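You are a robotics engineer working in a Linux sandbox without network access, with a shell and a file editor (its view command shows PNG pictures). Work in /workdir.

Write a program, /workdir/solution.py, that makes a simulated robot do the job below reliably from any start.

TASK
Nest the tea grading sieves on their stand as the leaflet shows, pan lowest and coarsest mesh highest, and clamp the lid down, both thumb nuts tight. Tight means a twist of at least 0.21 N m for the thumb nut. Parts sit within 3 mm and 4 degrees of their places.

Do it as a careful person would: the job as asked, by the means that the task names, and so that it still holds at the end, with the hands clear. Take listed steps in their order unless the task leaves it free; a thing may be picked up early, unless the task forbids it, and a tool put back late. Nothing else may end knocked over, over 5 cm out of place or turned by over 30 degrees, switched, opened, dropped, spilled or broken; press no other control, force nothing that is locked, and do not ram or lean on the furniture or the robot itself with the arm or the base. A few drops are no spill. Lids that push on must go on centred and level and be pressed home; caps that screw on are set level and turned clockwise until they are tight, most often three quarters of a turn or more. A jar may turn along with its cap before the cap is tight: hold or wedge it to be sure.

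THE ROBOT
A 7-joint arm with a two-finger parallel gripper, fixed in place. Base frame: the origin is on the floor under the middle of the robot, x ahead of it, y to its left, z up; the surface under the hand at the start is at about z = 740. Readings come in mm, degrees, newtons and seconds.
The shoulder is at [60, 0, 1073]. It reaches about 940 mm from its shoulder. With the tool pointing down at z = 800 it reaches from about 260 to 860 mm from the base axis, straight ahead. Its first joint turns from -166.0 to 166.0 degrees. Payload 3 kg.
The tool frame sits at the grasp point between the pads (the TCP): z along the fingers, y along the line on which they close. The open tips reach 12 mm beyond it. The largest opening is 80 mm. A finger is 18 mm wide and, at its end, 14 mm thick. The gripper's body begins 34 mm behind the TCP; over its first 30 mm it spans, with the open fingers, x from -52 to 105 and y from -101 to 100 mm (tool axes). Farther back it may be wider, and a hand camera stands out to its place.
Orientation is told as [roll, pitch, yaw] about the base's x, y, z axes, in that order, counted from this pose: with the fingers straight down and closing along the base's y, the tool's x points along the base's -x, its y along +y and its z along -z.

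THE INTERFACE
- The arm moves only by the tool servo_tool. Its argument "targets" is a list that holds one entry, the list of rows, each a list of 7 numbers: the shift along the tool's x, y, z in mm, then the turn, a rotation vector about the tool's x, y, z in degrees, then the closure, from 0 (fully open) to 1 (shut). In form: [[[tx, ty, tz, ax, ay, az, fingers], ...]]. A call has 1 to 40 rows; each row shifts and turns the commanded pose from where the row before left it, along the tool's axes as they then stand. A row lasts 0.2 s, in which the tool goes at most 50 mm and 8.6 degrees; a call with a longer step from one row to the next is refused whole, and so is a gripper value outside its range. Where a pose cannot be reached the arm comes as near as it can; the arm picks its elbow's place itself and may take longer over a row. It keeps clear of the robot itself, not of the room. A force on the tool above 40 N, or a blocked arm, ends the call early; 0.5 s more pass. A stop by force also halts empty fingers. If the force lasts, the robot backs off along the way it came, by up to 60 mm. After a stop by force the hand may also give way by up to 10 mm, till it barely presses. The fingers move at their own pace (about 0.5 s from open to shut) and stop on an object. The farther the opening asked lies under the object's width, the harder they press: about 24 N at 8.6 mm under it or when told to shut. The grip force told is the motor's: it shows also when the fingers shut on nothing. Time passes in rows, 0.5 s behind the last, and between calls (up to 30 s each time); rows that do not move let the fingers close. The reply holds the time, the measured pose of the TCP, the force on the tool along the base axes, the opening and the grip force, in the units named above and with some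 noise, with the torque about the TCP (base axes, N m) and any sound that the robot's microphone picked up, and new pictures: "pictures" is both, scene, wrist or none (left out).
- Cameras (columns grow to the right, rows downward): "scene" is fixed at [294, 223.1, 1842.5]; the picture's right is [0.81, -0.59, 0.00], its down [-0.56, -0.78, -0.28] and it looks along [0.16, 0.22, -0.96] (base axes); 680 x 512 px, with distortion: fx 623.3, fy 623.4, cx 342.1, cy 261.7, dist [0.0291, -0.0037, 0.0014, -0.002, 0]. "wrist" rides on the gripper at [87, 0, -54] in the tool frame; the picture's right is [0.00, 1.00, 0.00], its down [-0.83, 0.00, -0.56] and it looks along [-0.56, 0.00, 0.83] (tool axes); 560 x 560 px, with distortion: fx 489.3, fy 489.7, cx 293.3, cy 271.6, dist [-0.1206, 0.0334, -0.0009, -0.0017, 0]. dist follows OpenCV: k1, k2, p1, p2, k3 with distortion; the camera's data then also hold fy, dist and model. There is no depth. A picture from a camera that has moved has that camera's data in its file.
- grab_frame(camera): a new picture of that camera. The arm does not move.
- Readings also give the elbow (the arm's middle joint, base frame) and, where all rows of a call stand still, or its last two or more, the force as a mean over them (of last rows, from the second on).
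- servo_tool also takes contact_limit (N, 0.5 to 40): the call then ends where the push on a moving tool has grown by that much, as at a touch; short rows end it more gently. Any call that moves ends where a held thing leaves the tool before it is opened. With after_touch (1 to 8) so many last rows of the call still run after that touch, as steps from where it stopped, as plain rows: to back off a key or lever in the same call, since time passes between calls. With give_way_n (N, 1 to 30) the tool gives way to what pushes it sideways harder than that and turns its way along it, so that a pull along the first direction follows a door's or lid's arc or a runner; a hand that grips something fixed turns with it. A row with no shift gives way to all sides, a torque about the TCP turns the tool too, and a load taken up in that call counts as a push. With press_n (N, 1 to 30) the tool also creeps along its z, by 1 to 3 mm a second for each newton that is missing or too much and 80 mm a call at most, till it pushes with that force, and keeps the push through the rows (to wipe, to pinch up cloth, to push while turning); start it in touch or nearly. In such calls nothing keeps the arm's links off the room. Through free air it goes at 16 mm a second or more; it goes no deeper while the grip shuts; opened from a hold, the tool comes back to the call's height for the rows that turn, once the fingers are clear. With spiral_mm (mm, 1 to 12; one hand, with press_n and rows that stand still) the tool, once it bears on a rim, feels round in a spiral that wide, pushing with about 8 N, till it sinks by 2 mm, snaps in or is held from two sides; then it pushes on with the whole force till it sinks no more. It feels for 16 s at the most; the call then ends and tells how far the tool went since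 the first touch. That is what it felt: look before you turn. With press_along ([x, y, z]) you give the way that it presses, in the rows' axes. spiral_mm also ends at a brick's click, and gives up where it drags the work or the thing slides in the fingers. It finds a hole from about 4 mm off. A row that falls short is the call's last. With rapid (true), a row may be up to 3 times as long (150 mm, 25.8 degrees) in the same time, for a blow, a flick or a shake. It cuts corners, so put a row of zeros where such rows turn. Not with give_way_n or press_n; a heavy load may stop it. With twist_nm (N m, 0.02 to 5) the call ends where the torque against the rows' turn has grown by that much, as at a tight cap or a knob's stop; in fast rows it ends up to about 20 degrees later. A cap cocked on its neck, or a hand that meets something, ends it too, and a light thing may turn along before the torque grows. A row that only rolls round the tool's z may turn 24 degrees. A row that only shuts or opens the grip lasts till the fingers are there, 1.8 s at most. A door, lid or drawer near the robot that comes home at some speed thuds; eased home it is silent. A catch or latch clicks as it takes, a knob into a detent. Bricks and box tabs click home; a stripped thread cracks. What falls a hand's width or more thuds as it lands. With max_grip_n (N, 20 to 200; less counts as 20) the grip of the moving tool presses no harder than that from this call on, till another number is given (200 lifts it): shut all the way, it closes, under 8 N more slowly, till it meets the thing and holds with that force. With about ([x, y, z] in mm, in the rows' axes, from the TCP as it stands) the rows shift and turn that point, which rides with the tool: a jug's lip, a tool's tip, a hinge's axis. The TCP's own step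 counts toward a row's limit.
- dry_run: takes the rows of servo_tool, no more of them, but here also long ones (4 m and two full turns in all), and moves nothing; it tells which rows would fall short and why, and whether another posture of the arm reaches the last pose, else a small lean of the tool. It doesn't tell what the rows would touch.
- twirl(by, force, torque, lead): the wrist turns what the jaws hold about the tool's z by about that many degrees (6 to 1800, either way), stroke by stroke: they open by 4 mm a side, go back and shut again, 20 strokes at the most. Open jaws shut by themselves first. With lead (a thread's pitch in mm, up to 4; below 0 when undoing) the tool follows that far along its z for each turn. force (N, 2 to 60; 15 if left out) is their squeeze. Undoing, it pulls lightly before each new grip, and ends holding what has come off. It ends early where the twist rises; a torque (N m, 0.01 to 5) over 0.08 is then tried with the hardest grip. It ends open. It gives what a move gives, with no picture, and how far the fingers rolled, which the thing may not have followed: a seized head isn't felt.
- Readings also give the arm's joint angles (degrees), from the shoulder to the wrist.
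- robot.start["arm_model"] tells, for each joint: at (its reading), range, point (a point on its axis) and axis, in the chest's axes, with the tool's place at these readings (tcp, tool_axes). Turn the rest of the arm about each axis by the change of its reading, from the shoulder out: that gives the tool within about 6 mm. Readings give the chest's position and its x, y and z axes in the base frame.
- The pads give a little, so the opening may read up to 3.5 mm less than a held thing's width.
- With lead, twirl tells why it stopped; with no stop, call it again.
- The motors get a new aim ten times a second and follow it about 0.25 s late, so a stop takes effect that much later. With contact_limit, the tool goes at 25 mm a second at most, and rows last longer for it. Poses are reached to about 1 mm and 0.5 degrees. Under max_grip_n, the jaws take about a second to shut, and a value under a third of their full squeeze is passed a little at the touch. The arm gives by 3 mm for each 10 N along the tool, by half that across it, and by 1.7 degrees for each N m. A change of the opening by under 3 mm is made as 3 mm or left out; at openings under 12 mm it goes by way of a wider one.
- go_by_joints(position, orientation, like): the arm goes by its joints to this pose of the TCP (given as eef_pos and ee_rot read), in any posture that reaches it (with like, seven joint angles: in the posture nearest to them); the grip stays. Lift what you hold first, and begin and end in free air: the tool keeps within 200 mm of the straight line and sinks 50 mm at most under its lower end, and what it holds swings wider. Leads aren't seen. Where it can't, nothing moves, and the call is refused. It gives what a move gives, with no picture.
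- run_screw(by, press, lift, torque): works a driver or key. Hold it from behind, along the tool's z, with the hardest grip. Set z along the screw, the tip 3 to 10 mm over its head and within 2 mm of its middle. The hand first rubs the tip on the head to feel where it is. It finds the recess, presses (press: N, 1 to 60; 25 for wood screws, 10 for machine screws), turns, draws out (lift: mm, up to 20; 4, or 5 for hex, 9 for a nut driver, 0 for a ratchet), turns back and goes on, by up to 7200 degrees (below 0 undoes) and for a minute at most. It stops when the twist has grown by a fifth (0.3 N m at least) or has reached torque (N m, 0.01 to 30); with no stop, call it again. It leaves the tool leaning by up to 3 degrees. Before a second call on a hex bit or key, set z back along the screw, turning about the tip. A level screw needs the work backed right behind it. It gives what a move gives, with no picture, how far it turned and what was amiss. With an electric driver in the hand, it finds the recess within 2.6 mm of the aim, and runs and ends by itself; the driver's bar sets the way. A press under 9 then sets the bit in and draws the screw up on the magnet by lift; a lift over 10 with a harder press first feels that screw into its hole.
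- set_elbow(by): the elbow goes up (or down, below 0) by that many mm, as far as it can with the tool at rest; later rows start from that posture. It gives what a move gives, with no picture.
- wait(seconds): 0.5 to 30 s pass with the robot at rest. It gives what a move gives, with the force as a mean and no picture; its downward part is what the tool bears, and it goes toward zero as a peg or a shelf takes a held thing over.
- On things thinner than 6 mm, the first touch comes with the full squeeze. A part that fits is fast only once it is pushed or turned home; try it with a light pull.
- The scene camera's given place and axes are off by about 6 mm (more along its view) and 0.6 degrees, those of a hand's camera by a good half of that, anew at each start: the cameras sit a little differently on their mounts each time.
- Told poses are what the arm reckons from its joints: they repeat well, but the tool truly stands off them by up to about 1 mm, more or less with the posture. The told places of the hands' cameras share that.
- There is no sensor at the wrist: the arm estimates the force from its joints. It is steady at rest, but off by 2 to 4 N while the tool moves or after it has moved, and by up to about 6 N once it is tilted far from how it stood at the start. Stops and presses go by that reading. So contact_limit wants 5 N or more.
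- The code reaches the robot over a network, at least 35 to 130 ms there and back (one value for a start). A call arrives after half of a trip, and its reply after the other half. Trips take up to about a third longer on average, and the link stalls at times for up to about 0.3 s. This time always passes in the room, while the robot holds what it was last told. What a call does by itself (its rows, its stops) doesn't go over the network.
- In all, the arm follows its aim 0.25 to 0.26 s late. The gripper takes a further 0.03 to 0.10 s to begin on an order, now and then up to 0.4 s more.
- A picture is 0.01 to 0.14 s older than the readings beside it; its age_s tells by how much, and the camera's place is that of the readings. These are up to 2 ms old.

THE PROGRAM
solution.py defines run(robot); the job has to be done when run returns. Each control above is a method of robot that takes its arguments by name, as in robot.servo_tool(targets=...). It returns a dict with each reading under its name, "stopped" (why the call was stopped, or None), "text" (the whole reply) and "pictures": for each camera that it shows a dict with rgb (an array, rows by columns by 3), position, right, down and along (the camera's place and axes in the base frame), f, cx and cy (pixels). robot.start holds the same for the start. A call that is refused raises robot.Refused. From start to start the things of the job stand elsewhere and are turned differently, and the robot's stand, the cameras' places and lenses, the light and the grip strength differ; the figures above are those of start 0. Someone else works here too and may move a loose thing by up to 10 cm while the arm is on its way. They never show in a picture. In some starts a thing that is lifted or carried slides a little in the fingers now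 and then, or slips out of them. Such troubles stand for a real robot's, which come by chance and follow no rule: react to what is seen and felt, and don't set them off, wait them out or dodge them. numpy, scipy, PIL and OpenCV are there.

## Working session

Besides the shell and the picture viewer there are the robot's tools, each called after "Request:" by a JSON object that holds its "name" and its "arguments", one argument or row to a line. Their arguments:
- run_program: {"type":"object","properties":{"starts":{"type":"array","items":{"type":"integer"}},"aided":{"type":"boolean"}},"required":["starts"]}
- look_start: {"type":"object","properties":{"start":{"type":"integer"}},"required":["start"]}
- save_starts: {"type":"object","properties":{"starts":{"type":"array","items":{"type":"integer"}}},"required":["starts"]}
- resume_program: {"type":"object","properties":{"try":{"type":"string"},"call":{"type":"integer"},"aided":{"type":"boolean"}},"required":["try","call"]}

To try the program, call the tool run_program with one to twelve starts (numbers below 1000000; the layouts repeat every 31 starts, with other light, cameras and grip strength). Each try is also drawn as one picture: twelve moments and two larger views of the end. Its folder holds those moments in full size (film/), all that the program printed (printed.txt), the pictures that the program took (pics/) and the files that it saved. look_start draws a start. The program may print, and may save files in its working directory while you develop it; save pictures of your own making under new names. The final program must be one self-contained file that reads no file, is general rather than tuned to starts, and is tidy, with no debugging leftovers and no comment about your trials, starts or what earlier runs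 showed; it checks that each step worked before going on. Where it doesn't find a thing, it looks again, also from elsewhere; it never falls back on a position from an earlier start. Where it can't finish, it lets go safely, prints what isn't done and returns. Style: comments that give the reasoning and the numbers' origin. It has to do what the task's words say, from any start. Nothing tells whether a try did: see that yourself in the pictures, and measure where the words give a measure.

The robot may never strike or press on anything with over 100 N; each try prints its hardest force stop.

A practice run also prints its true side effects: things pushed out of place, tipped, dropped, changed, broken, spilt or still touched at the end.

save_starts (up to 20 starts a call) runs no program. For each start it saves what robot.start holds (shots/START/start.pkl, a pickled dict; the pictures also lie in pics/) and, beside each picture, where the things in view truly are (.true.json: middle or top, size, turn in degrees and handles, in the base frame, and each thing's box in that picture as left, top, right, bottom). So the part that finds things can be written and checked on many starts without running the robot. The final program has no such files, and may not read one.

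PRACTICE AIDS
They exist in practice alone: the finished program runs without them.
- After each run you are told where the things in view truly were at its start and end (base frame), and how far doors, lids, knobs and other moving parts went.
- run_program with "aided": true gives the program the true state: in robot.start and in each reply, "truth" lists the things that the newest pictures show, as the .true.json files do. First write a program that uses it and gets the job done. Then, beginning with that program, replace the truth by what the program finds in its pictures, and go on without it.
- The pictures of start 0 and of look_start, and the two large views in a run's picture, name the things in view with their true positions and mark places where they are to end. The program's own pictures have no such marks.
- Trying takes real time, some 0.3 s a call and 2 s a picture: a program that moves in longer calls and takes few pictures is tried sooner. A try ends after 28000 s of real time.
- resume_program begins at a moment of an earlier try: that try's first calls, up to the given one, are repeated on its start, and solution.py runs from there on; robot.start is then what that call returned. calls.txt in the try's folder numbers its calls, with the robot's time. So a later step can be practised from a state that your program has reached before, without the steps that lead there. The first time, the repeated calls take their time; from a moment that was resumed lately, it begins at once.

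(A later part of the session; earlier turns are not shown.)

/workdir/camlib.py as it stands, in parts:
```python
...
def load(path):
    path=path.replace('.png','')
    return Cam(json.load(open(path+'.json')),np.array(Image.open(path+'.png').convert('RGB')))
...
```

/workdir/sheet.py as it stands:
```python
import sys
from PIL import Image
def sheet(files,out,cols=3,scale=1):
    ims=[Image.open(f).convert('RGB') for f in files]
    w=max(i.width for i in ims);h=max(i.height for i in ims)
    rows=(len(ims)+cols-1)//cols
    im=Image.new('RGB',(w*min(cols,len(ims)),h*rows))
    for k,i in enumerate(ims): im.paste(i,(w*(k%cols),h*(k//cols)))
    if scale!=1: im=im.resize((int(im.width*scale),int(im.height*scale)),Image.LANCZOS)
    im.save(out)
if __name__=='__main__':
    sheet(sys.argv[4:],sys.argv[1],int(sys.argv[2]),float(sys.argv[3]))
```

View /workdir/v/s.png

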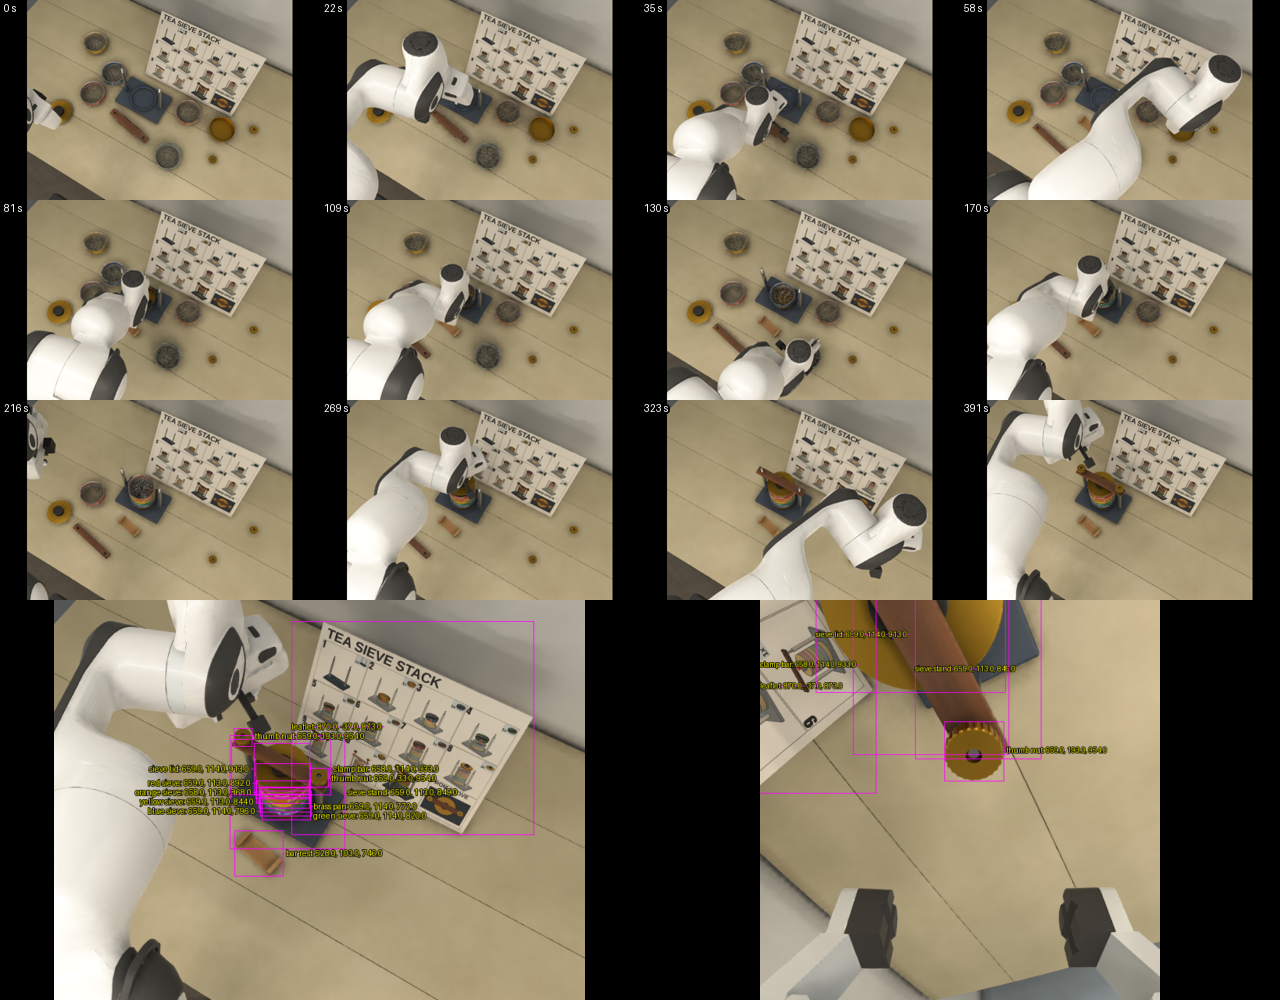

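Request:
{"name": "run_program", "arguments": {
  "starts": [41,42,43,44,45,46],
  "aided": true
}}

```text
start 41: the program ran to its end; ended at 423 s after 308 calls; force stops 0; side effects: none; picture: runs/013_start41/film.png
truly, at the start (base frame, mm): sieve stand middle [560.0, 492.0, 849.0], turned -44.0 degrees; brass pan middle [638.0, 18.0, 756.0], turned -144.0 degrees; blue sieve middle [326.0, 327.0, 756.0], turned 40.0 degrees; green sieve middle [511.0, 200.0, 756.0], turned 42.0 degrees; yellow sieve middle [427.0, 642.0, 756.0], turned -110.0 degrees; orange sieve middle [720.0, 404.0, 756.0], turned -47.0 degrees; red sieve middle [328.0, 524.0, 756.0], turned -31.0 degrees; sieve lid middle [179.0, 593.0, 753.0], turned 143.0 degrees; clamp bar middle [457.0, 385.0, 758.0], turned -31.0 degrees; thumb nut middle [605.0, 318.0, 748.0], turned -145.0 degrees; thumb nut middle [777.0, 162.0, 748.0], turned 142.0 degrees; bar rest middle [457.0, 385.0, 746.0], turned -31.0 degrees
truly, at the end (base frame, mm): sieve stand middle [560.0, 492.0, 849.0], turned -44.0 degrees; brass pan middle [559.0, 492.0, 772.0], turned -92.0 degrees; blue sieve middle [560.0, 491.0, 796.0], turned 30.0 degrees; green sieve middle [560.0, 492.0, 820.0], turned 62.0 degrees; yellow sieve middle [560.0, 491.0, 844.0], turned -123.0 degrees; orange sieve middle [560.0, 492.0, 868.0], turned -40.0 degrees; red sieve middle [560.0, 492.0, 892.0], turned -45.0 degrees; sieve lid middle [560.0, 492.0, 913.0], turned 109.0 degrees; clamp bar middle [560.0, 492.0, 933.0], turned -44.0 degrees; thumb nut middle [617.0, 437.0, 954.0], turned -138.0 degrees; thumb nut middle [502.0, 548.0, 954.0], turned 177.0 degrees; leaflet middle [708.0, 651.0, 873.0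], turned -45.0 degrees; bar rest middle [457.0, 385.0, 746.0], turned -31.0 degrees
000000000000682 t 250.0
   seated orange sieve [0. 0. 0.] tilt 0
   stack [4] -> None t 252.9
   in hand red sieve off [ 0.6 -0.6  0.2] tilt 1 tool tilt 0.2 yaw -3.8 w 3.6 q [62.1, 25.0, 0.7, 129.0, -0.8, 26.1, 90.6] t 270.6
   in hand red sieve off [-0.3 -0.4  0.7] tilt 1 tool tilt 0.0 yaw -4.2 w 3.6 q [47.9, 28.0, -4.0, 103.5, 2.6, 48.7, 83.4] t 276.3
   put [14.0] -> 0.0 t 279.1
   seated red sieve [0. 0. 0.] tilt 0
   stack [5] -> None t 282.0
   in hand lid off [0.3 0.2 0.2] tilt 0 tool tilt 0.1 yaw 19.5 w 40.8 q [78.4, 32.6, 0.2, 114.8, -0.1, 32.5, -44.8] t 302.0
   in hand lid off [0.4 0.3 0.4] tilt 0 tool tilt 0.1 yaw 19.2 w 40.8 q [54.7, 35.2, -12.5, 88.5, 8.5, 57.2, -50.1] t 309.3
   put [14.0] -> -0.1999999999999318 t 312.1
   seated lid [0. 0. 0.] tilt 0
   stack [6] -> None t 315.1
   in hand bar off [ 1.2 -0.1 -0.1] tilt 0 tool tilt 0.0 yaw 0.0 w 27.2 q [24.9, 11.7, 0.5, 157.4, -0.5, 10.9, 86.8] t 335.3
   in hand bar off [0.5 0.  2.5] tilt 3 tool tilt 0.1 yaw 0.2 w 27.2 q [42.6, 32.0, 6.7, 87.1, -4.2, 61.1, 94.5] t 342.4
   put [37.0] -> -2.3725179115064066 t 348.1
   seated bar [0. 0. 0.] tilt 0
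   fit_bar [] -> None t 351.0
   in hand nut off [-1.3 -0.1  0.4] tilt 0 tool tilt 0.2 yaw 139.5 w 31.2 q [29.3, 37.1, 1.0, 108.1, -0.8, 35.1, -44.7] t 369.6
   in hand nut off [-0.6  0.2  0.2] tilt 0 tool tilt 0.3 yaw 139.7 w 31.2 q [35.0, 33.2, 3.9, 84.2, -2.4, 63.0, -41.9] t 374.5
   put [22.0, -45.0] -> 13.5 t 377.6
   STOP time: 380.7 | eef_pos: [617.2, 435.6, 960.7] | ee_rot: [0.1, -0.1, 81.2] | wrist_force: [1.1, 0.7, 0.4] | mean force: [-0.8, -0.62, 3.71] | moment: [0.18, 0.11, -0.01] | width: 31.2 | finger_force: 35.6 | joint angles: [34.7, 34.2, 4.1, 85.9, -2.5, 60.0, -41.9] | elbow: [258.0, 145.1, 1288.0] | joints allow a turn about the tool's z of: [170.0, -180.0] | the tool went since the first touch: [-0.4, -0.7, -13.0] | chest position: [0.1, -0.1, 1073.0] | chest axes: [[1.0, 0.0, 0.0], [0.0, 1.0, 0.0], [0.0, 0.0, 1.0]] | stopped in row 5: it sank and bears again, or is held from two sides; the commanded pose is now the measured one
   ease_in [] -> 13.199999999999932 t 380.7
   fit_nut [-1] -> None t 383.2
   in hand nut off [0.4 0.5 0.3] tilt 0 tool tilt 0.1 yaw 84.1 w 31.2 q [12.0, 53.3, 1.0, 77.6, -1.2, 49.1, -44.5] t 404.8
   in hand nut off [ 0.9 -0.1 -0.1] tilt 0 tool tilt 0.1 yaw 83.4 w 31.2 q [38.8, 32.9, 15.5, 85.9, -9.3, 62.5, -37.3] t 414.9
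   put [22.0, -45.0] -> 0.2999999999999545 t 419.9
   fit_nut [1] -> None t 422.4

start 42: the program ran to its end; ended at 389 s after 283 calls; force stops 0; side effects: none; picture: runs/013_start42/film.png
truly, at the start (base frame, mm): sieve stand middle [621.0, -140.0, 849.0], turned -80.0 degrees; brass pan middle [704.0, -510.0, 756.0], turned -98.0 degrees; blue sieve middle [639.0, 75.0, 756.0], turned 179.0 degrees; green sieve middle [364.0, -440.0, 756.0], turned 113.0 degrees; yellow sieve middle [835.0, 161.0, 756.0], turned -144.0 degrees; orange sieve middle [600.0, -347.0, 756.0], turned -78.0 degrees; red sieve middle [436.0, 38.0, 756.0], turned -3.0 degrees; sieve lid middle [514.0, 230.0, 753.0], turned -124.0 degrees; clamp bar middle [482.0, -171.0, 758.0], turned -87.0 degrees; thumb nut middle [386.0, -111.0, 748.0], turned 80.0 degrees; thumb nut middle [568.0, -490.0, 748.0], turned 49.0 degrees; bar rest middle [482.0, -171.0, 746.0], turned -87.0 degrees
truly, at the end (base frame, mm): sieve stand middle [621.0, -140.0, 849.0], turned -80.0 degrees; brass pan middle [622.0, -140.0, 772.0], turned -60.0 degrees; blue sieve middle [621.0, -141.0, 796.0], turned 173.0 degrees; green sieve middle [621.0, -141.0, 820.0], turned 173.0 degrees; yellow sieve middle [621.0, -140.0, 844.0], turned -154.0 degrees; orange sieve middle [621.0, -140.0, 868.0], turned -53.0 degrees; red sieve middle [621.0, -140.0, 892.0], turned -8.0 degrees; sieve lid middle [622.0, -140.0, 913.0], turned -164.0 degrees; clamp bar middle [621.0, -139.0, 933.0], turned -80.0 degrees; thumb nut middle [635.0, -219.0, 954.0], turned 82.0 degrees; thumb nut middle [607.0, -62.0, 954.0], turned 89.0 degrees; bar rest middle [482.0, -171.0, 746.0], turned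 -87.0 degrees; leaflet middle [874.0, -176.0, 873.0], turned -76.0 degrees
ieve off [-0.9 -0.   0.2] tilt 0 tool tilt 0.1 yaw -65.7 w 3.1 q [12.7, 53.6, -1.4, 75.6, 1.5, 50.8, 89.3] t 168.2
   in hand yellow sieve off [0.1 0.3 0.2] tilt 0 tool tilt 0.2 yaw -65.6 w 3.1 q [-9.4, 16.3, -5.9, 131.7, 2.7, 32.1, 71.1] t 176.7
   put [14.0] -> 0.20000000000004547 t 181.7
   seated yellow sieve [-1.  0.  0.] tilt 0
   stack [3] -> None t 184.6
   in hand orange sieve off [ 0.3 -0.3  0.3] tilt 0 tool tilt 0.1 yaw -135.5 w 2.8 q [-32.9, 31.2, 0.2, 117.6, -0.1, 31.3, -90.2] t 204.5
   in hand orange sieve off [-0.   0.2  0.6] tilt 0 tool tilt 0.0 yaw -135.1 w 2.8 q [-25.8, 13.2, 11.0, 131.8, -4.3, 35.3, -93.7] t 210.1
   put [14.0] -> 0.40000000000009095 t 212.7
   seated orange sieve [0. 0. 0.] tilt 0
   stack [4] -> None t 215.6
   in hand red sieve off [0.1 0.4 0.2] tilt 0 tool tilt 0.1 yaw 81.2 w 2.8 q [1.4, 3.7, 3.9, 168.0, -1.7, 8.4, 91.1] t 237.3
   in hand red sieve off [-0.5 -0.1  0.7] tilt 0 tool tilt 0.2 yaw 81.0 w 2.8 q [-12.5, 10.3, -2.9, 131.2, 0.5, 38.5, 73.3] t 243.2
   put [14.0] -> -0.20000000000004547 t 246.1
   seated red sieve [0. 0. 0.] tilt 0
   stack [5] -> None t 249.0
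   in hand lid off [-0.2 -0.5  0.2] tilt 0 tool tilt 0.2 yaw 164.1 w 40.9 q [26.1, 21.6, 0.7, 135.2, -0.9, 23.1, -44.3] t 270.1
   in hand lid off [ 0.5 -0.4  0.1] tilt 0 tool tilt 0.2 yaw 163.9 w 40.9 q [0.5, 15.2, -14.9, 120.2, 5.2, 45.1, -49.6] t 277.7
   put [14.0] -> -0.20000000000004547 t 281.9
   seated lid [1. 0. 0.] tilt 0
   stack [6] -> None t 284.8
   in hand bar off [0.8 0.1 0.3] tilt 0 tool tilt 0.2 yaw 0.2 w 26.9 q [-35.2, 7.9, -1.8, 164.6, 2.8, 7.7, 17.4] t 304.4
   in hand bar off [ 0.6 -0.   0. ] tilt 0 tool tilt 0.2 yaw 0.0 w 26.9 q [-8.3, 8.6, -1.9, 122.1, 0.7, 49.1, 69.4] t 310.6
   put [37.0] -> -0.5 t 314.9
   seated bar [0. 1. 0.] tilt 0
   fit_bar [] -> None t 317.8
   in hand nut off [ 0.5 -0.4 -0.2] tilt 0 tool tilt 0.1 yaw 53.8 w 31.1 q [-18.0, 7.3, -0.5, 164.9, 1.0, 7.9, -45.8] t 335.6
   in hand nut off [ 0.5  0.1 -0.3] tilt 0 tool tilt 0.2 yaw 54.0 w 31.1 q [-20.8, 16.5, 0.1, 110.2, -0.3, 53.2, -46.5] t 342.1
   put [22.0, -45.0] -> 0.40000000000009095 t 347.6
   fit_nut [-1] -> None t 350.1
   in hand nut off [0.5 0.1 0.3] tilt 0 tool tilt 0.0 yaw 47.2 w 31.5 q [-44.6, 48.0, 0.7, 87.6, -0.7, 44.4, -44.4] t 371.8
   in hand nut off [ 0.3 -0.6  0.1] tilt 0 tool tilt 0.1 yaw 47.9 w 31.5 q [-24.7, 6.9, 18.5, 124.1, -2.7, 49.3, -45.6] t 380.4
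   put [22.0, -45.0] -> 0.20000000000004547 t 385.9
   fit_nut [1] -> None t 388.4

start 43: the program ran to its end; ended at 437 s after 294 calls; force stops 0; side effects: none; picture: runs/013_start43/film.png
truly, at the start (base frame, mm): sieve stand middle [678.0, 361.0, 849.0], turned 150.0 degrees; brass pan middle [946.0, 82.0, 756.0], turned 80.0 degrees; blue sieve middle [507.0, 494.0, 756.0], turned -82.0 degrees; green sieve middle [744.0, 95.0, 756.0], turned -132.0 degrees; yellow sieve middle [526.0, 711.0, 756.0], turned -144.0 degrees; orange sieve middle [842.0, 201.0, 756.0], turned -69.0 degrees; red sieve middle [345.0, 213.0, 756.0], turned 171.0 degrees; sieve lid middle [277.0, 521.0, 753.0], turned 119.0 degrees; clamp bar middle [618.0, 212.0, 758.0], turned -38.0 degrees; thumb nut middle [525.0, 92.0, 748.0], turned 15.0 degrees; thumb nut middle [662.0, 18.0, 748.0], turned -37.0 degrees; bar rest middle [618.0, 212.0, 746.0], turned -38.0 degrees
truly, at the end (base frame, mm): sieve stand middle [678.0, 360.0, 849.0], turned 150.0 degrees; brass pan middle [678.0, 361.0, 772.0], turned 102.0 degrees; blue sieve middle [677.0, 361.0, 796.0], turned -79.0 degrees; green sieve middle [678.0, 361.0, 820.0], turned -87.0 degrees; yellow sieve middle [678.0, 362.0, 844.0], turned -157.0 degrees; orange sieve middle [678.0, 361.0, 868.0], turned -30.0 degrees; red sieve middle [679.0, 360.0, 892.0], turned -129.0 degrees; sieve lid middle [680.0, 361.0, 913.0], turned 90.0 degrees; clamp bar middle [679.0, 360.0, 933.0], turned 150.0 degrees; thumb nut middle [609.0, 401.0, 954.0], turned 13.0 degrees; leaflet middle [817.0, 515.0, 873.0], turned -45.0 degrees; bar rest middle [618.0, 212.0, 746.0], turned -38.0 degrees
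2.8, 167.2, -1.3, 8.7, -21.7] t 249.3
   in hand red sieve off [ 1.1  0.3 -0.5] tilt 0 tool tilt 0.2 yaw 104.4 w 3.5 q [20.6, 30.5, 10.4, 100.1, -6.9, 49.9, -92.5] t 255.8
   put [14.0] -> -0.599999999999909 t 259.4
   seated red sieve [ 1. -1.  0.] tilt 0
   stack [5] -> None t 262.3
   in hand lid off [-1.  -0.8 -0.3] tilt 0 tool tilt 0.2 yaw 7.8 w 40.6 q [55.7, 28.4, 11.0, 123.4, -10.8, 29.3, -37.3] t 284.9
   in hand lid off [-0.8 -1.4  0.2] tilt 0 tool tilt 0.2 yaw 7.8 w 40.6 q [28.9, 37.1, 1.8, 84.3, -1.5, 58.6, -51.1] t 292.8
   put [14.0] -> 0.0 t 297.9
   seated lid [2. 0. 0.] tilt 0
   stack [6] -> None t 300.6
   in hand bar off [ 0.6 -0.6  0.1] tilt 0 tool tilt 0.2 yaw 0.1 w 27.1 q [16.3, 14.0, 0.2, 152.9, 0.5, 13.2, -65.9] t 322.3
   in hand bar off [ 0.4  0.6 -0.2] tilt 0 tool tilt 0.1 yaw 0.1 w 27.1 q [15.3, 40.6, 17.2, 74.4, -12.2, 66.7, -116.5] t 329.2
   put [37.0] -> -0.599999999999909 t 334.4
   seated bar [ 1. -1.  0.] tilt 0
   fit_bar [] -> None t 337.4
   in hand nut off [-0.7 -0.9 -0.5] tilt 1 tool tilt 0.1 yaw -83.6 w 31.1 q [1.7, 33.5, 0.0, 114.9, -0.1, 31.7, -44.8] t 359.5
   in hand nut off [ 0.5 -0.8 -0.2] tilt 1 tool tilt 0.0 yaw -83.5 w 31.1 q [18.9, 45.1, 9.7, 64.7, -7.3, 70.7, -43.3] t 366.0
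   put [22.0, -45.0] -> -0.09999999999990905 t 370.8
   fit_nut [-1] -> None t 373.3
   in hand nut off [-0.9 -0.6 -0.5] tilt 0 tool tilt 0.1 yaw -41.2 w 31.3 q [12.2, 19.5, -0.8, 141.6, 1.1, 18.8, -45.9] t 396.9
   STOP time: 398.6 | eef_pos: [524.1, 169.9, 799.4] | ee_rot: [-0.1, 0.1, 64.9] | wrist_force: [-1.2, -0.2, 0.5] | moment: [-0.05, -0.29, -0.09] | width: 0.0 | finger_force: 30.4 | joint angles: [18.2, 21.6, 1.7, 137.6, -2.3, 20.8, -43.0] | elbow: [242.9, 61.8, 1335.9] | joints allow a turn about the tool's z of: [210.0, -210.0] | chest position: [0.2, 0.0, 1072.9] | chest axes: [[1.0, -0.0001, 0.0], [0.0001, 1.0, 0.0], [0.0, 0.0, 1.0]] | stopped in row 5: the held thing left the tool; the commanded pose is now the measured one
stopped in row 5: the held thing left the tool; the commanded pose is now the measured one; trying again
   locate nut [ 1. 46.  0.] tilt 0 tcp-part [-15.6  80.6 330.1]
   in hand nut off [-1.1 -1.  -0.4] tilt 0 tool tilt 0.2 yaw -59.7 w 30.3 q [15.6, 20.7, 0.7, 139.3, 0.0, 20.1, -45.4] t 423.9
   in hand nut off [-0.2 -1.2 -0.1] tilt 0 tool tilt 0.2 yaw -59.5 w 30.3 q [26.6, 27.9, 11.4, 93.3, -6.4, 59.3, -41.5] t 430.0
   put [22.0, -45.0] -> 0.10000000000002274 t 433.5
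   fit_nut [1] -> None t 436.0

start 44: the program ran to its end; ended at 478 s after 333 calls; force stops 0; side effects: none; picture: runs/013_start44/film.png
truly, at the start (base frame, mm): sieve stand middle [654.0, -103.0, 849.0], turned -102.0 degrees; brass pan middle [728.0, -460.0, 756.0], turned -78.0 degrees; blue sieve middle [690.0, 122.0, 756.0], turned 9.0 degrees; green sieve middle [560.0, -332.0, 756.0], turned -78.0 degrees; yellow sieve middle [832.0, 263.0, 756.0], turned -177.0 degrees; orange sieve middle [717.0, -311.0, 756.0], turned -86.0 degrees; red sieve middle [549.0, 139.0, 756.0], turned -103.0 degrees; sieve lid middle [399.0, 161.0, 753.0], turned 17.0 degrees; clamp bar middle [494.0, -116.0, 758.0], turned -108.0 degrees; thumb nut middle [384.0, -193.0, 748.0], turned -19.0 degrees; thumb nut middle [599.0, -583.0, 748.0], turned -20.0 degrees; bar rest middle [494.0, -116.0, 746.0], turned -108.0 degrees
truly, at the end (base frame, mm): sieve stand middle [654.0, -103.0, 849.0], turned -102.0 degrees; brass pan middle [654.0, -103.0, 772.0], turned -50.0 degrees; blue sieve middle [654.0, -104.0, 796.0], turned -13.0 degrees; green sieve middle [655.0, -103.0, 820.0], turned -50.0 degrees; yellow sieve middle [654.0, -103.0, 844.0], turned 156.0 degrees; orange sieve middle [654.0, -103.0, 868.0], turned -84.0 degrees; red sieve middle [654.0, -104.0, 892.0], turned -125.0 degrees; sieve lid middle [655.0, -103.0, 913.0], turned -20.0 degrees; clamp bar middle [654.0, -103.0, 933.0], turned 78.0 degrees; thumb nut middle [637.0, -181.0, 954.0], turned 0.0 degrees; thumb nut middle [671.0, -25.0, 954.0], turned 18.0 degrees; leaflet middle [903.0, -150.0, 873.0], turned -85.0 degrees
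 t 299.2
   seated red sieve [ 0. -1.  0.] tilt 0
   stack [5] -> None t 302.1
   in hand lid off [-0.2  0.5  0.5] tilt 0 tool tilt 0.0 yaw -53.5 w 41.0 q [24.5, 8.1, 0.7, 159.8, -0.5, 12.2, -44.8] t 320.8
   in hand lid off [-0.2 -0.6  0.2] tilt 0 tool tilt 0.1 yaw -53.4 w 41.0 q [5.6, 19.0, -16.2, 114.6, 7.0, 47.4, -47.9] t 327.1
   put [14.0] -> 0.0 t 330.7
   seated lid [ 1. -1.  0.] tilt 0
   stack [6] -> None t 333.6
   in hand bar off [-0.1  0.3  0.8] tilt 0 tool tilt 0.1 yaw 0.2 w 27.2 q [-40.1, 13.3, -2.2, 154.3, 2.6, 12.2, 3.4] t 353.5
   in hand bar off [ 0.4 -0.3  0.6] tilt 0 tool tilt 0.1 yaw 0.4 w 27.2 q [-49.1, 18.5, 37.5, 113.0, -13.9, 52.8, -82.3] t 361.2
   put [37.0] -> -0.2999999999999545 t 367.9
   seated bar [0. 0. 0.] tilt 0
   fit_bar [] -> None t 370.8
   in hand nut off [-0.2  0.2 -0.2] tilt 0 tool tilt 0.2 yaw -32.4 w 30.8 q [-29.1, 10.3, -1.3, 159.1, 2.1, 10.8, -46.8] t 392.4
   in hand nut off [-0.2 -0.5  0.1] tilt 0 tool tilt 0.1 yaw -32.4 w 30.8 q [-23.5, 15.2, 6.5, 112.1, -2.3, 52.8, -43.3] t 398.1
   put [22.0, -45.0] -> 12.799999999999955 t 400.4
   STOP time: 406.0 | eef_pos: [636.7, -181.2, 960.5] | ee_rot: [0.0, -0.3, 22.9] | wrist_force: [2.3, -1.1, -1.1] | mean force: [-0.17, -0.07, 5.9] | moment: [0.33, -0.02, 0.01] | width: 29.3 | finger_force: 26.0 | joint angles: [-22.9, 16.7, 5.7, 113.7, -2.0, 49.5, -39.1] | elbow: [218.9, -58.1, 1351.9] | joints allow a turn about the tool's z of: [160.0, -200.0] | the tool went since the first touch: [-0.6, -0.3, -0.3] | chest position: [0.1, 0.0, 1072.8] | chest axes: [[1.0, 0.0, -0.0001], [0.0, 1.0, 0.0], [0.0001, 0.0, 1.0]] | stopped in row 5: it sank and bears again, or is held from two sides; the commanded pose is now the measured one
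   ease_in [] -> 13.0 t 406.0
   fit_nut [-1] -> None t 408.5
   in hand nut off [-0.3 -0.3 -0.5] tilt 0 tool tilt 10.0 yaw -2.7 w 31.5 q [-49.0, 61.5, 1.4, 64.5, 5.7, 45.6, -34.8] t 429.1
   spot [ -51.6 -401.5    0. ] 125.77602893522659
   in hand nut off [ 0.  -0.4 -0.2] tilt 0 tool tilt 9.9 yaw -2.8 w 31.5 q [-49.4, 44.1, 2.8, 104.3, 7.6, 23.3, -37.1] t 432.5
   put [12.0] -> -0.21063457289142207 t 435.4
   in hand nut off [-0.1  0.5  0.4] tilt 0 tool tilt 0.1 yaw -23.7 w 29.3 q [-47.9, 42.2, 1.6, 98.5, -1.6, 39.5, -44.2] t 460.0
   in hand nut off [-0.1  0.1 -0.2] tilt 0 tool tilt 0.0 yaw -23.6 w 29.3 q [-17.9, 16.6, 16.7, 111.0, -5.9, 53.2, -40.0] t 470.6
   put [22.0, -45.0] -> 0.2999999999999545 t 474.6
   fit_nut [1] -> None t 477.1

start 45: the program ran to its end; ended at 397 s after 293 calls; force stops 0; side effects: none; picture: runs/013_start45/film.png
truly, at the start (base frame, mm): sieve stand middle [683.0, 105.0, 849.0], turned -82.0 degrees; brass pan middle [736.0, -344.0, 756.0], turned 92.0 degrees; blue sieve middle [617.0, 307.0, 756.0], turned -90.0 degrees; green sieve middle [561.0, -89.0, 756.0], turned -82.0 degrees; yellow sieve middle [716.0, 454.0, 756.0], turned 87.0 degrees; orange sieve middle [693.0, -106.0, 756.0], turned -89.0 degrees; red sieve middle [407.0, 199.0, 756.0], turned 70.0 degrees; sieve lid middle [382.0, 384.0, 753.0], turned 16.0 degrees; clamp bar middle [555.0, 104.0, 758.0], turned -83.0 degrees; thumb nut middle [413.0, 93.0, 748.0], turned 89.0 degrees; thumb nut middle [646.0, -233.0, 748.0], turned 160.0 degrees; bar rest middle [555.0, 104.0, 746.0], turned -83.0 degrees
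truly, at the end (base frame, mm): sieve stand middle [683.0, 105.0, 849.0], turned -82.0 degrees; brass pan middle [683.0, 106.0, 772.0], turned 131.0 degrees; blue sieve middle [683.0, 106.0, 796.0], turned -109.0 degrees; green sieve middle [683.0, 106.0, 820.0], turned -58.0 degrees; yellow sieve middle [683.0, 106.0, 844.0], turned 65.0 degrees; orange sieve middle [684.0, 106.0, 868.0], turned -65.0 degrees; red sieve middle [683.0, 106.0, 892.0], turned 53.0 degrees; sieve lid middle [683.0, 105.0, 913.0], turned -26.0 degrees; clamp bar middle [683.0, 106.0, 933.0], turned -82.0 degrees; thumb nut middle [694.0, 25.0, 954.0], turned 70.0 degrees; thumb nut middle [672.0, 184.0, 954.0], turned -162.0 degrees; bar rest middle [555.0, 104.0, 746.0], turned -83.0 degrees; leaflet middle [918.0, -31.0, 873.0], turned -92.0 degrees
 t 166.2
   in hand yellow sieve off [1.1 0.7 0.1] tilt 0 tool tilt 0.1 yaw 142.2 w 3.7 q [35.1, 55.0, -0.6, 73.2, 0.8, 51.7, 89.5] t 184.0
   in hand yellow sieve off [ 0.8 -0.2  0. ] tilt 1 tool tilt 0.2 yaw 143.1 w 3.7 q [19.3, 23.3, -10.1, 120.4, 6.6, 37.0, 81.9] t 191.3
   put [14.0] -> 0.0 t 195.0
   seated yellow sieve [0. 1. 0.] tilt 0
   stack [3] -> None t 197.9
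   in hand orange sieve off [0.8 0.3 0.4] tilt 1 tool tilt 0.1 yaw 11.5 w 3.0 q [-7.7, 31.2, -1.8, 117.7, 1.8, 31.2, 88.7] t 214.8
   in hand orange sieve off [ 0.7 -0.2  0.1] tilt 1 tool tilt 0.2 yaw 10.6 w 3.0 q [3.6, 20.3, 5.6, 120.3, -2.9, 39.6, 87.7] t 220.8
   put [14.0] -> -0.3000000000000682 t 224.4
   seated orange sieve [1. 1. 0.] tilt 0
   stack [4] -> None t 227.4
   in hand red sieve off [0.2 0.4 0. ] tilt 1 tool tilt 0.1 yaw 130.1 w 3.4 q [25.8, 5.8, 3.4, 164.3, -1.9, 10.0, 91.2] t 245.9
   in hand red sieve off [ 0.3  0.2 -0. ] tilt 0 tool tilt 0.3 yaw 130.0 w 3.4 q [13.7, 17.4, -4.6, 120.4, 2.3, 42.1, 84.6] t 250.8
   put [14.0] -> -0.39999999999997726 t 254.5
   seated red sieve [0. 1. 0.] tilt 0
   stack [5] -> None t 257.4
   in hand lid off [-0.5 -0.3  0.1] tilt 0 tool tilt 0.2 yaw -78.8 w 40.7 q [50.5, 20.8, -0.4, 136.6, 0.7, 22.8, -45.4] t 276.5
   in hand lid off [ 0.   0.4 -0. ] tilt 0 tool tilt 0.1 yaw -78.8 w 40.7 q [24.7, 23.5, -16.4, 107.9, 8.4, 49.7, -48.7] t 283.8
   put [14.0] -> 0.2999999999999545 t 287.4
   seated lid [0. 0. 0.] tilt 0
   stack [6] -> None t 290.4
   in hand bar off [0.1 0.3 0.2] tilt 0 tool tilt 0.1 yaw 0.1 w 27.1 q [-7.9, 11.5, -0.2, 157.8, 0.0, 10.6, 75.0] t 309.1
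   in hand bar off [ 1.3 -0.3  0. ] tilt 0 tool tilt 0.0 yaw -0.1 w 27.1 q [12.0, 20.2, 1.5, 105.5, -0.6, 54.4, 95.6] t 316.1
   put [37.0] -> -0.4999999999998863 t 320.7
   seated bar [0. 1. 0.] tilt 0
   fit_bar [] -> None t 323.6
   in hand nut off [-1.2  0.2 -0.2] tilt 2 tool tilt 0.1 yaw 22.0 w 29.2 q [14.7, 9.1, 0.0, 161.3, -0.5, 9.6, -44.8] t 344.8
   in hand nut off [-0.8  0.1 -0.7] tilt 2 tool tilt 0.1 yaw 22.0 w 29.2 q [4.9, 19.9, -2.8, 105.3, 1.1, 54.7, -46.3] t 350.5
   put [22.0, -45.0] -> -0.1999999999999318 t 356.1
   fit_nut [-1] -> None t 359.3
   in hand nut off [-0.1  0.2 -0.4] tilt 0 tool tilt 0.1 yaw 136.7 w 31.4 q [-21.4, 37.0, -0.2, 108.3, 0.1, 34.7, -45.0] t 380.5
   in hand nut off [0.8 0.4 0.2] tilt 0 tool tilt 0.1 yaw 136.5 w 31.4 q [3.8, 21.1, 14.4, 104.2, -6.3, 55.4, -40.7] t 390.3
   put [22.0, -45.0] -> 0.0 t 393.5
   fit_nut [1] -> None t 396.1

start 46: the program ran to its end; ended at 423 s after 298 calls; force stops 0; side effects: none; picture: runs/013_start46/film.png
truly, at the start (base frame, mm): sieve stand middle [621.0, 156.0, 849.0], turned -91.0 degrees; brass pan middle [639.0, -228.0, 756.0], turned -112.0 degrees; blue sieve middle [648.0, 342.0, 756.0], turned -85.0 degrees; green sieve middle [347.0, 89.0, 756.0], turned 38.0 degrees; yellow sieve middle [693.0, 485.0, 756.0], turned 106.0 degrees; orange sieve middle [548.0, -88.0, 756.0], turned -90.0 degrees; red sieve middle [287.0, 250.0, 756.0], turned -10.0 degrees; sieve lid middle [473.0, 506.0, 753.0], turned -78.0 degrees; clamp bar middle [490.0, 212.0, 758.0], turned -101.0 degrees; thumb nut middle [415.0, -22.0, 748.0], turned -94.0 degrees; thumb nut middle [473.0, -229.0, 748.0], turned 111.0 degrees; bar rest middle [490.0, 212.0, 746.0],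 turned -101.0 degrees
truly, at the end (base frame, mm): sieve stand middle [621.0, 156.0, 849.0], turned -91.0 degrees; brass pan middle [621.0, 156.0, 772.0], turned -72.0 degrees; blue sieve middle [621.0, 157.0, 796.0], turned -97.0 degrees; green sieve middle [621.0, 156.0, 820.0], turned -84.0 degrees; yellow sieve middle [621.0, 157.0, 844.0], turned 87.0 degrees; orange sieve middle [621.0, 157.0, 868.0], turned -62.0 degrees; red sieve middle [621.0, 156.0, 892.0], turned -6.0 degrees; sieve lid middle [622.0, 156.0, 913.0], turned -112.0 degrees; clamp bar middle [621.0, 156.0, 933.0], turned -91.0 degrees; thumb nut middle [619.0, 76.0, 954.0], turned -85.0 degrees; thumb nut middle [623.0, 236.0, 954.0], turned 167.0 degrees; bar rest middle [490.0, 212.0, 746.0], turned -101.0 degrees; leaflet middle [877.0, 74.0, 873.0], turned -84.0 degrees
e off [ 0.8 -0.5  0.4] tilt 0 tool tilt 0.0 yaw 160.7 w 3.7 q [38.3, 54.9, -1.2, 73.3, 1.2, 51.8, 89.7] t 202.3
   in hand yellow sieve off [0.6 0.1 0.8] tilt 0 tool tilt 0.2 yaw 160.5 w 3.7 q [26.5, 16.7, -10.7, 131.1, 6.1, 32.5, 84.6] t 209.3
   put [14.0] -> 0.0 t 212.1
   seated yellow sieve [0. 1. 0.] tilt 0
   stack [3] -> None t 215.1
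   in hand orange sieve off [ 0.1 -0.2  0.3] tilt 0 tool tilt 0.2 yaw 9.2 w 2.8 q [-9.1, 15.3, -0.9, 147.2, 1.6, 17.7, 88.6] t 231.1
   in hand orange sieve off [ 0.5  0.4 -0.1] tilt 0 tool tilt 0.2 yaw 9.4 w 2.8 q [4.5, 13.6, 10.6, 131.0, -3.9, 35.6, 89.4] t 236.7
   put [14.0] -> -0.10000000000002274 t 241.9
   seated orange sieve [0. 1. 0.] tilt 0
   stack [4] -> None t 244.7
   in hand red sieve off [-0.2  0.7  0.1] tilt 1 tool tilt 0.1 yaw -67.7 w 3.4 q [52.3, 4.2, 3.6, 167.3, -1.3, 8.4, -0.4] t 263.4
   in hand red sieve off [-0.1  0.1 -0.2] tilt 0 tool tilt 0.2 yaw -67.8 w 3.4 q [28.1, 12.7, -8.9, 127.7, 3.2, 39.6, -44.9] t 269.2
   put [14.0] -> -0.09999999999990905 t 272.0
   seated red sieve [0. 0. 0.] tilt 0
   stack [5] -> None t 275.0
   in hand lid off [ 0.5 -0.4  0.3] tilt 0 tool tilt 0.2 yaw -173.6 w 40.9 q [48.4, 38.9, 2.4, 103.0, -2.2, 38.0, -43.5] t 296.3
   in hand lid off [0.8 0.7 3.4] tilt 0 tool tilt 0.1 yaw -172.1 w 40.6 q [30.2, 15.7, -15.1, 119.2, 5.5, 45.7, -48.2] t 303.6
   put [14.0] -> -0.20026391896976747 t 308.9
   seated lid [1. 0. 0.] tilt 0
   stack [6] -> None t 311.8
   in hand bar off [ 0.4 -0.5  0.1] tilt 0 tool tilt 0.3 yaw 179.8 w 27.3 q [41.7, 20.0, 2.2, 141.2, -2.3, 19.1, -63.2] t 333.6
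   in hand bar off [ 1.  -0.3 -0.6] tilt 0 tool tilt 0.3 yaw 179.8 w 27.3 q [20.8, 10.2, -9.5, 120.2, 1.9, 49.6, -78.9] t 340.6
   put [37.0] -> -0.39999999999997726 t 345.1
   seated bar [0. 0. 0.] tilt 0
   fit_bar [] -> None t 348.1
   in hand nut off [-0.1 -0.3  0.6] tilt 0 tool tilt 0.1 yaw -136.5 w 31.6 q [-2.4, 8.2, -0.8, 162.9, 1.3, 8.8, -45.9] t 369.4
   in hand nut off [0.4 0.1 0.4] tilt 0 tool tilt 0.1 yaw -136.4 w 31.6 q [5.4, 8.6, 2.4, 121.4, -0.6, 49.9, -42.2] t 375.1
   put [22.0, -45.0] -> 0.39999999999997726 t 380.9
   fit_nut [-1] -> None t 383.4
   in hand nut off [-0.4 -0.4  0.4] tilt 0 tool tilt 0.2 yaw 95.2 w 31.3 q [-29.1, 19.3, 0.1, 141.9, 0.7, 18.8, -45.4] t 405.1
   in hand nut off [ 0.3 -0.4  0.1] tilt 0 tool tilt 0.1 yaw 95.1 w 31.3 q [4.7, 16.5, 19.3, 111.3, -6.8, 53.2, -42.6] t 415.3
   put [22.0, -45.0] -> 0.2999999999999545 t 419.4
   fit_nut [1] -> None t 422.0
```

```bash
cd /workdir; grep -H -E "MOVED|STOP|again|locate|ease_in|not in" runs/01[3-9]_start4*/printed.txt | cut -c1-330
```

```text
runs/013_start41/printed.txt:      MOVED blue sieve [326.0, 327.0, 756.0] [316.0, 400.0, 756.0] tcp [294.4 288.5 803.7]
runs/013_start41/printed.txt:   locate blue sieve [-10.  73.   0.] tilt 0 tcp-part [-31.6 -38.5  63.7]
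runs/013_start41/printed.txt:the blue sieve has moved; trying again
runs/013_start41/printed.txt:   STOP time: 218.3 | eef_pos: [625.8, 289.6, 808.4] | ee_rot: [0.0, 0.1, 116.6] | wrist_force: [0.8, 0.9, 2.0] | moment: [0.04, 0.08, -0.11] | width: 0.0 | finger_force: 26.8 | joint angles: [27.0, 36.7, 0.1, 107.2, -0.3, 36.1, -89.2] | elbow: [287.0, 116.0, 1277.0] | joints allow a turn about the t
runs/013_start41/printed.txt:stopped in row 7: the held thing left the tool; the commanded pose is now the measured one; trying again
runs/013_start41/printed.txt:   locate orange sieve [-43. -67.   0.] tilt 0 tcp-part [-59.3  58.1 330.1]
runs/013_start41/printed.txt:   STOP time: 380.7 | eef_pos: [617.2, 435.6, 960.7] | ee_rot: [0.1, -0.1, 81.2] | wrist_force: [1.1, 0.7, 0.4] | mean force: [-0.8, -0.62, 3.71] | moment: [0.18, 0.11, -0.01] | width: 31.2 | finger_force: 35.6 | joint angles: [34.7, 34.2, 4.1, 85.9, -2.5, 60.0, -41.9] | elbow: [258.0, 145.1, 1288.0]
runs/013_start41/printed.txt:   ease_in [] -> 13.199999999999932 t 380.7
runs/013_start42/printed.txt:      MOVED brass pan [704.0, -510.0, 756.0] [760.0, -518.0, 756.0] tcp [ 664.3 -478.8  803.7]
runs/013_start42/printed.txt:   locate pan [56. -8.  0.] tilt 0 tcp-part [-39.7  31.2  63.7]
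runs/013_start42/printed.txt:the pan has moved; trying again
runs/013_start43/printed.txt:   STOP time: 198.0 | eef_pos: [645.6, 324.3, 863.6] | ee_rot: [0.1, 0.3, -40.0] | wrist_force: [-1.3, 0.5, 9.3] | mean force: [-0.65, -0.44, 7.76] | moment: [-0.18, -0.1, -0.05] | width: 2.4 | finger_force: 38.9 | joint angles: [32.6, 35.6, -4.2, 99.2, 3.9, 45.4, 66.5] | elbow: [274.0, 130.0, 1282.0
runs/013_start43/printed.txt:   ease_in [] -> 1.6999999999999318 t 198.0
runs/013_start43/printed.txt:   STOP time: 398.6 | eef_pos: [524.1, 169.9, 799.4] | ee_rot: [-0.1, 0.1, 64.9] | wrist_force: [-1.2, -0.2, 0.5] | moment: [-0.05, -0.29, -0.09] | width: 0.0 | finger_force: 30.4 | joint angles: [18.2, 21.6, 1.7, 137.6, -2.3, 20.8, -43.0] | elbow: [242.9, 61.8, 1335.9] | joints allow a turn about th
runs/013_start43/printed.txt:stopped in row 5: the held thing left the tool; the commanded pose is now the measured one; trying again
runs/013_start43/printed.txt:   locate nut [ 1. 46.  0.] tilt 0 tcp-part [-15.6  80.6 330.1]
runs/013_start44/printed.txt:   STOP time: 111.5 | eef_pos: [642.7, 103.8, 808.2] | ee_rot: [0.1, -0.1, -69.0] | wrist_force: [1.1, -0.6, -0.3] | moment: [0.13, 0.24, 0.09] | width: 0.0 | finger_force: 20.2 | joint angles: [10.8, 31.1, -0.7, 117.7, 0.6, 31.1, 78.7] | elbow: [289.8, 43.1, 1300.9] | joints allow a turn about the t
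runs/013_start44/printed.txt:stopped in row 4: the held thing left the tool; the commanded pose is now the measured one; trying again
runs/013_start44/printed.txt:   locate blue sieve [-6. -3.  0.] tilt 0 tcp-part [-15.8  81.1 330.2]
runs/013_start44/printed.txt:   STOP time: 232.5 | eef_pos: [623.5, -326.6, 808.1] | ee_rot: [0.0, -0.1, -26.8] | wrist_force: [-0.1, 0.5, 0.0] | moment: [0.18, -0.12, 0.1] | width: 0.0 | finger_force: 20.4 | joint angles: [-26.9, 38.8, -3.4, 103.4, 3.5, 37.8, -5.5] | elbow: [292.1, -123.1, 1267.0] | joints allow a turn about th
runs/013_start44/printed.txt:stopped in row 6: the held thing left the tool; the commanded pose is now the measured one; trying again
runs/013_start44/printed.txt:   locate orange sieve [-39.  17.   0.] tilt 0 tcp-part [ 35.4  74.8 329.4]
runs/013_start44/printed.txt:   STOP time: 406.0 | eef_pos: [636.7, -181.2, 960.5] | ee_rot: [0.0, -0.3, 22.9] | wrist_force: [2.3, -1.1, -1.1] | mean force: [-0.17, -0.07, 5.9] | moment: [0.33, -0.02, 0.01] | width: 29.3 | finger_force: 26.0 | joint angles: [-22.9, 16.7, 5.7, 113.7, -2.0, 49.5, -39.1] | elbow: [218.9, -58.1, 13
runs/013_start44/printed.txt:   ease_in [] -> 13.0 t 406.0
runs/013_start45/printed.txt:      MOVED blue sieve [617.0, 307.0, 756.0] [558.0, 299.0, 756.0] tcp [572.9 283.1 804.2]
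runs/013_start45/printed.txt:   locate blue sieve [-59.  -8.   0.] tilt 0 tcp-part [-44.1 -23.9  64.2]
runs/013_start45/printed.txt:the blue sieve has moved; trying again
runs/013_start45/printed.txt:      MOVED blue sieve [558.0, 299.0, 756.0] [534.0, 296.0, 756.0] tcp [572.9 283.1 804.2]
runs/013_start45/printed.txt:   locate blue sieve [-24.  -3.   0.] tilt 0 tcp-part [-42.9  71.5 329.8]
runs/013_start46/printed.txt:   STOP time: 147.1 | eef_pos: [357.9, 138.1, 808.0] | ee_rot: [0.2, 0.0, -13.0] | wrist_force: [0.3, 2.0, 1.2] | moment: [-0.05, -0.05, -0.11] | width: 0.0 | finger_force: 22.1 | joint angles: [22.3, 3.8, 2.5, 168.0, 0.1, 8.1, 37.7] | elbow: [153.7, 42.2, 1383.0] | joints allow a turn about the tool
runs/013_start46/printed.txt:stopped in row 4: the held thing left the tool; the commanded pose is now the measured one; trying again
```

```bash
cd /workdir && grep -h "in hand" runs/01[23]_start4*/printed.txt | awk '{print}' | python3 -c "
import sys,re,numpy as np
for l in sys.stdin:
    v=np.array(re.search(r'off \[(.*?)\]',l).group(1).split(),float); t=float(re.search(r'\] tilt (\S+)',l).group(1)); tt=float(re.search(r'tool tilt (\S+)',l).group(1))
    if np.linalg.norm(v)>1.8 or abs(t-tt)>1.5: print(l[:110])
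"; sed -n '/stack \[2\]/,/stack \[3\]/p' runs/013_start43/printed.txt | cut -c1-700
cat > data.py <<'E'
import json,glob,numpy as np
from PIL import Image
def load_run(d):
    LOG=json.load(open(d+'/log.json')); files=sorted(glob.glob(d+'/pics/*.json')); out=[]; i=0
    metas=[(f,json.load(open(f))) for f in files if not f.split('/')[-1].startswith('000')]
    for e in LOG:
        while not (metas[i][0].endswith(e['camera']+'.json') and np.allclose(metas[i][1]['position'],e['campos'],atol=0.06)): i+=1
        e['file']=metas[i][0][:-5]+'.png'; e['meta']=metas[i][1]; out.append(e); i+=1
    return out
def picture(e):
    p=dict(e['meta']); p['rgb']=np.array(Image.open(e['file']).convert('RGB')); return p
E
python3 -c "
from data import *
L=load_run('runs/013_start41')
print(L[1]['meta'])
for e in L[:26]: print(e['file'][-13:],e['tag'],e['part'],np.round(e['p']))
"
```

```text
   in hand yellow sieve off [ 0.9 -0.5  1.9] tilt 0 tool tilt 0.1 yaw -76.9 w 3.2 q [20.3, 20.0, -9.6, 125.4, 
   in hand bar off [-0.9  0.2  1.3] tilt 2 tool tilt 0.1 yaw -180.0 w 27.2 q [5.7, 15.0, 1.2, 113.1, -0.5, 51.
   in hand bar off [0.5 0.  2.5] tilt 3 tool tilt 0.1 yaw 0.2 w 27.2 q [42.6, 32.0, 6.7, 87.1, -4.2, 61.1, 94.
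   in hand pan off [ 0.2 -0.1  1.8] tilt 16 tool tilt 15.8 yaw 26.5 w 2.8 q [-35.4, 63.1, -1.7, 62.7, 2.0, 38.
   in hand pan off [ 0.2 -0.8  1.9] tilt 0 tool tilt 0.2 yaw 27.4 w 2.8 q [-25.9, 26.3, 9.2, 130.2, -10.0, 24.
   in hand pan off [1.3 0.4 1.4] tilt 21 tool tilt 20.8 yaw -34.2 w 3.6 q [2.9, 67.9, 0.5, 55.0, 12.1, 38.5, -
   in hand blue sieve off [-1.7 -0.6  0.6] tilt 1 tool tilt 0.1 yaw -40.7 w 3.3 q [30.2, 40.3, -1.8, 98.7, 1.7
   in hand green sieve off [-1.7 -0.5  0.4] tilt 1 tool tilt 0.3 yaw -51.0 w 3.6 q [8.9, 37.3, -1.1, 106.2, 1.
   in hand yellow sieve off [-1.4 -0.4  7.5] tilt 0 tool tilt 0.3 yaw -116.8 w 2.5 q [32.7, 34.9, -4.3, 99.8, 
   in hand orange sieve off [-1.8 -1.   0.1] tilt 0 tool tilt 0.1 yaw 5.9 w 3.2 q [20.0, 33.5, 9.7, 99.0, -7.2
   in hand nut off [-0.3 -0.3 -0.5] tilt 0 tool tilt 10.0 yaw -2.7 w 31.5 q [-49.0, 61.5, 1.4, 64.5, 5.7, 45.6
   in hand nut off [ 0.  -0.4 -0.2] tilt 0 tool tilt 9.9 yaw -2.8 w 31.5 q [-49.4, 44.1, 2.8, 104.3, 7.6, 23.3
   in hand pan off [ 0.6 -0.7  0.7] tilt 2 tool tilt 0.1 yaw -150.0 w 3.1 q [0.8, 32.1, 8.2, 119.4, -9.2, 29.1
   in hand nut off [-1.2  0.2 -0.2] tilt 2 tool tilt 0.1 yaw 22.0 w 29.2 q [14.7, 9.1, 0.0, 161.3, -0.5, 9.6, 
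   in hand nut off [-0.8  0.1 -0.7] tilt 2 tool tilt 0.1 yaw 22.0 w 29.2 q [4.9, 19.9, -2.8, 105.3, 1.1, 54.7,
   in hand blue sieve off [ 0.3 -0.4  1.1] tilt 2 tool tilt 0.2 yaw -26.3 w 2.8 q [20.8, 22.9, -5.2, 130.7, 4.
   in hand lid off [0.8 0.7 3.4] tilt 0 tool tilt 0.1 yaw -172.1 w 40.6 q [30.2, 15.7, -15.1, 119.2, 5.5, 45.7
   stack [2] -> None t 153.2
   in hand yellow sieve off [-0.8 -0.   0.8] tilt 11 tool tilt 10.7 yaw -114.0 w 3.2 q [57.1, 60.3, -0.4, 65.9, 0.3, 43.0, 89.7] t 170.1
   in hand yellow sieve off [-1.4 -0.4  7.5] tilt 0 tool tilt 0.3 yaw -116.8 w 2.5 q [32.7, 34.9, -4.3, 99.8, 3.2, 45.3, 65.1] t 178.3
   put [14.0] -> 3.9048711368819795 t 180.8
   STOP time: 198.0 | eef_pos: [645.6, 324.3, 863.6] | ee_rot: [0.1, 0.3, -40.0] | wrist_force: [-1.3, 0.5, 9.3] | mean force: [-0.65, -0.44, 7.76] | moment: [-0.18, -0.1, -0.05] | width: 2.4 | finger_force: 38.9 | joint angles: [32.6, 35.6, -4.2, 99.2, 3.9, 45.4, 66.5] | elbow: [274.0, 130.0, 1282.0] | joints allow a turn about the tool's z of: [80.0, -310.0] | the tool went since the first touch: [-0.6, 1.3, -1.3] | chest position: [-0.0, 0.0, 1072.9] | chest axes: [[1.0, 0.0, 0.0002], [0.0, 1.0, 0.0001], [-0.0002, -0.0001, 1.0]]
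   ease_in [] -> 1.6999999999999318 t 198.0
   seated yellow sieve [0. 1. 0.] tilt 0
   stack [3] -> None t 201.6
{'position': [445.6, 637.5, 1143.6], 'right': [0.7257, 0.6881, -0.0034], 'down': [0.5694, -0.5978, 0.5643], 'along': [0.3862, -0.4115, -0.8255], 'f': 489.3, 'cx': 293.3, 'cy': 271.6, 'fy': 489.7, 'dist': [-0.1206, 0.0334, -0.0009, -0.0017, 0], 'model': 'radial', 'age_s': 0.029}
003_scene.png survey/overview  [ 420. -120. 1130.]
005_wrist.png survey  [ 505.  575. 1090.]
008_wrist.png survey  [ 579.  497. 1090.]
010_wrist.png survey  [ 580.  496. 1090.]
013_wrist.png survey  [ 580.  496. 1090.]
015_wrist.png survey  [ 580.  496. 1090.]
018_wrist.png survey  [ 486.  406. 1090.]
021_wrist.png persist/g/clear_bar/find/look_at bar [ 402.  442. 1070.]
026_wrist.png persist/g/clear_bar/pick bar [458. 385. 906.]
029_wrist.png persist/g/clear_bar/pick bar [457. 385. 806.]
036_wrist.png persist/g/clear_bar/pick/in_hand bar [457. 385. 811.]
038_wrist.png persist/g/clear_bar/set_aside/g/put/in_hand bar [430. 130. 765.]
047_wrist.png persist/g/stack/find/look_at pan [ 635.  100. 1070.]
052_wrist.png persist/g/stack/pick pan [588.  16. 904.]
054_wrist.png persist/g/stack/pick pan [588.  16. 804.]
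061_wrist.png persist/g/stack/pick/in_hand pan [587.  16. 808.]
064_wrist.png persist/g/stack/g/put/in_hand pan [527. 455. 794.]
073_wrist.png persist/g/stack pan [527. 455. 910.]
077_wrist.png persist/g/stack/find/look_at blue sieve [ 262.  378. 1070.]
082_wrist.png persist/g/stack/pick blue sieve [294. 288. 904.]
084_wrist.png persist/g/stack/pick blue sieve [294. 288. 804.]
085_wrist.png persist blue sieve [294. 288. 804.]
088_wrist.png persist blue sieve [ 293.  288. 1070.]
090_wrist.png persist/g/stack/find/look_at blue sieve [ 247.  444. 1070.]
095_wrist.png persist/g/stack/pick blue sieve [289. 358. 904.]
097_wrist.png persist/g/stack/pick blue sieve [288. 357. 803.]
```

```bash
cd /workdir && P=runs/013_start41/pics; python3 sheet.py v/s.png 3 0.75 $P/{005,008,010,013,015,018}_wrist.png;  python3 sheet.py v/s2.png 4 0.6 $P/{047,052,054,061,064,073,090,095,097}_wrist.png $(ls $P/*_wrist.png | awk -F/ '$NF>"098"' | head -3)
```

```text
(no output)
```

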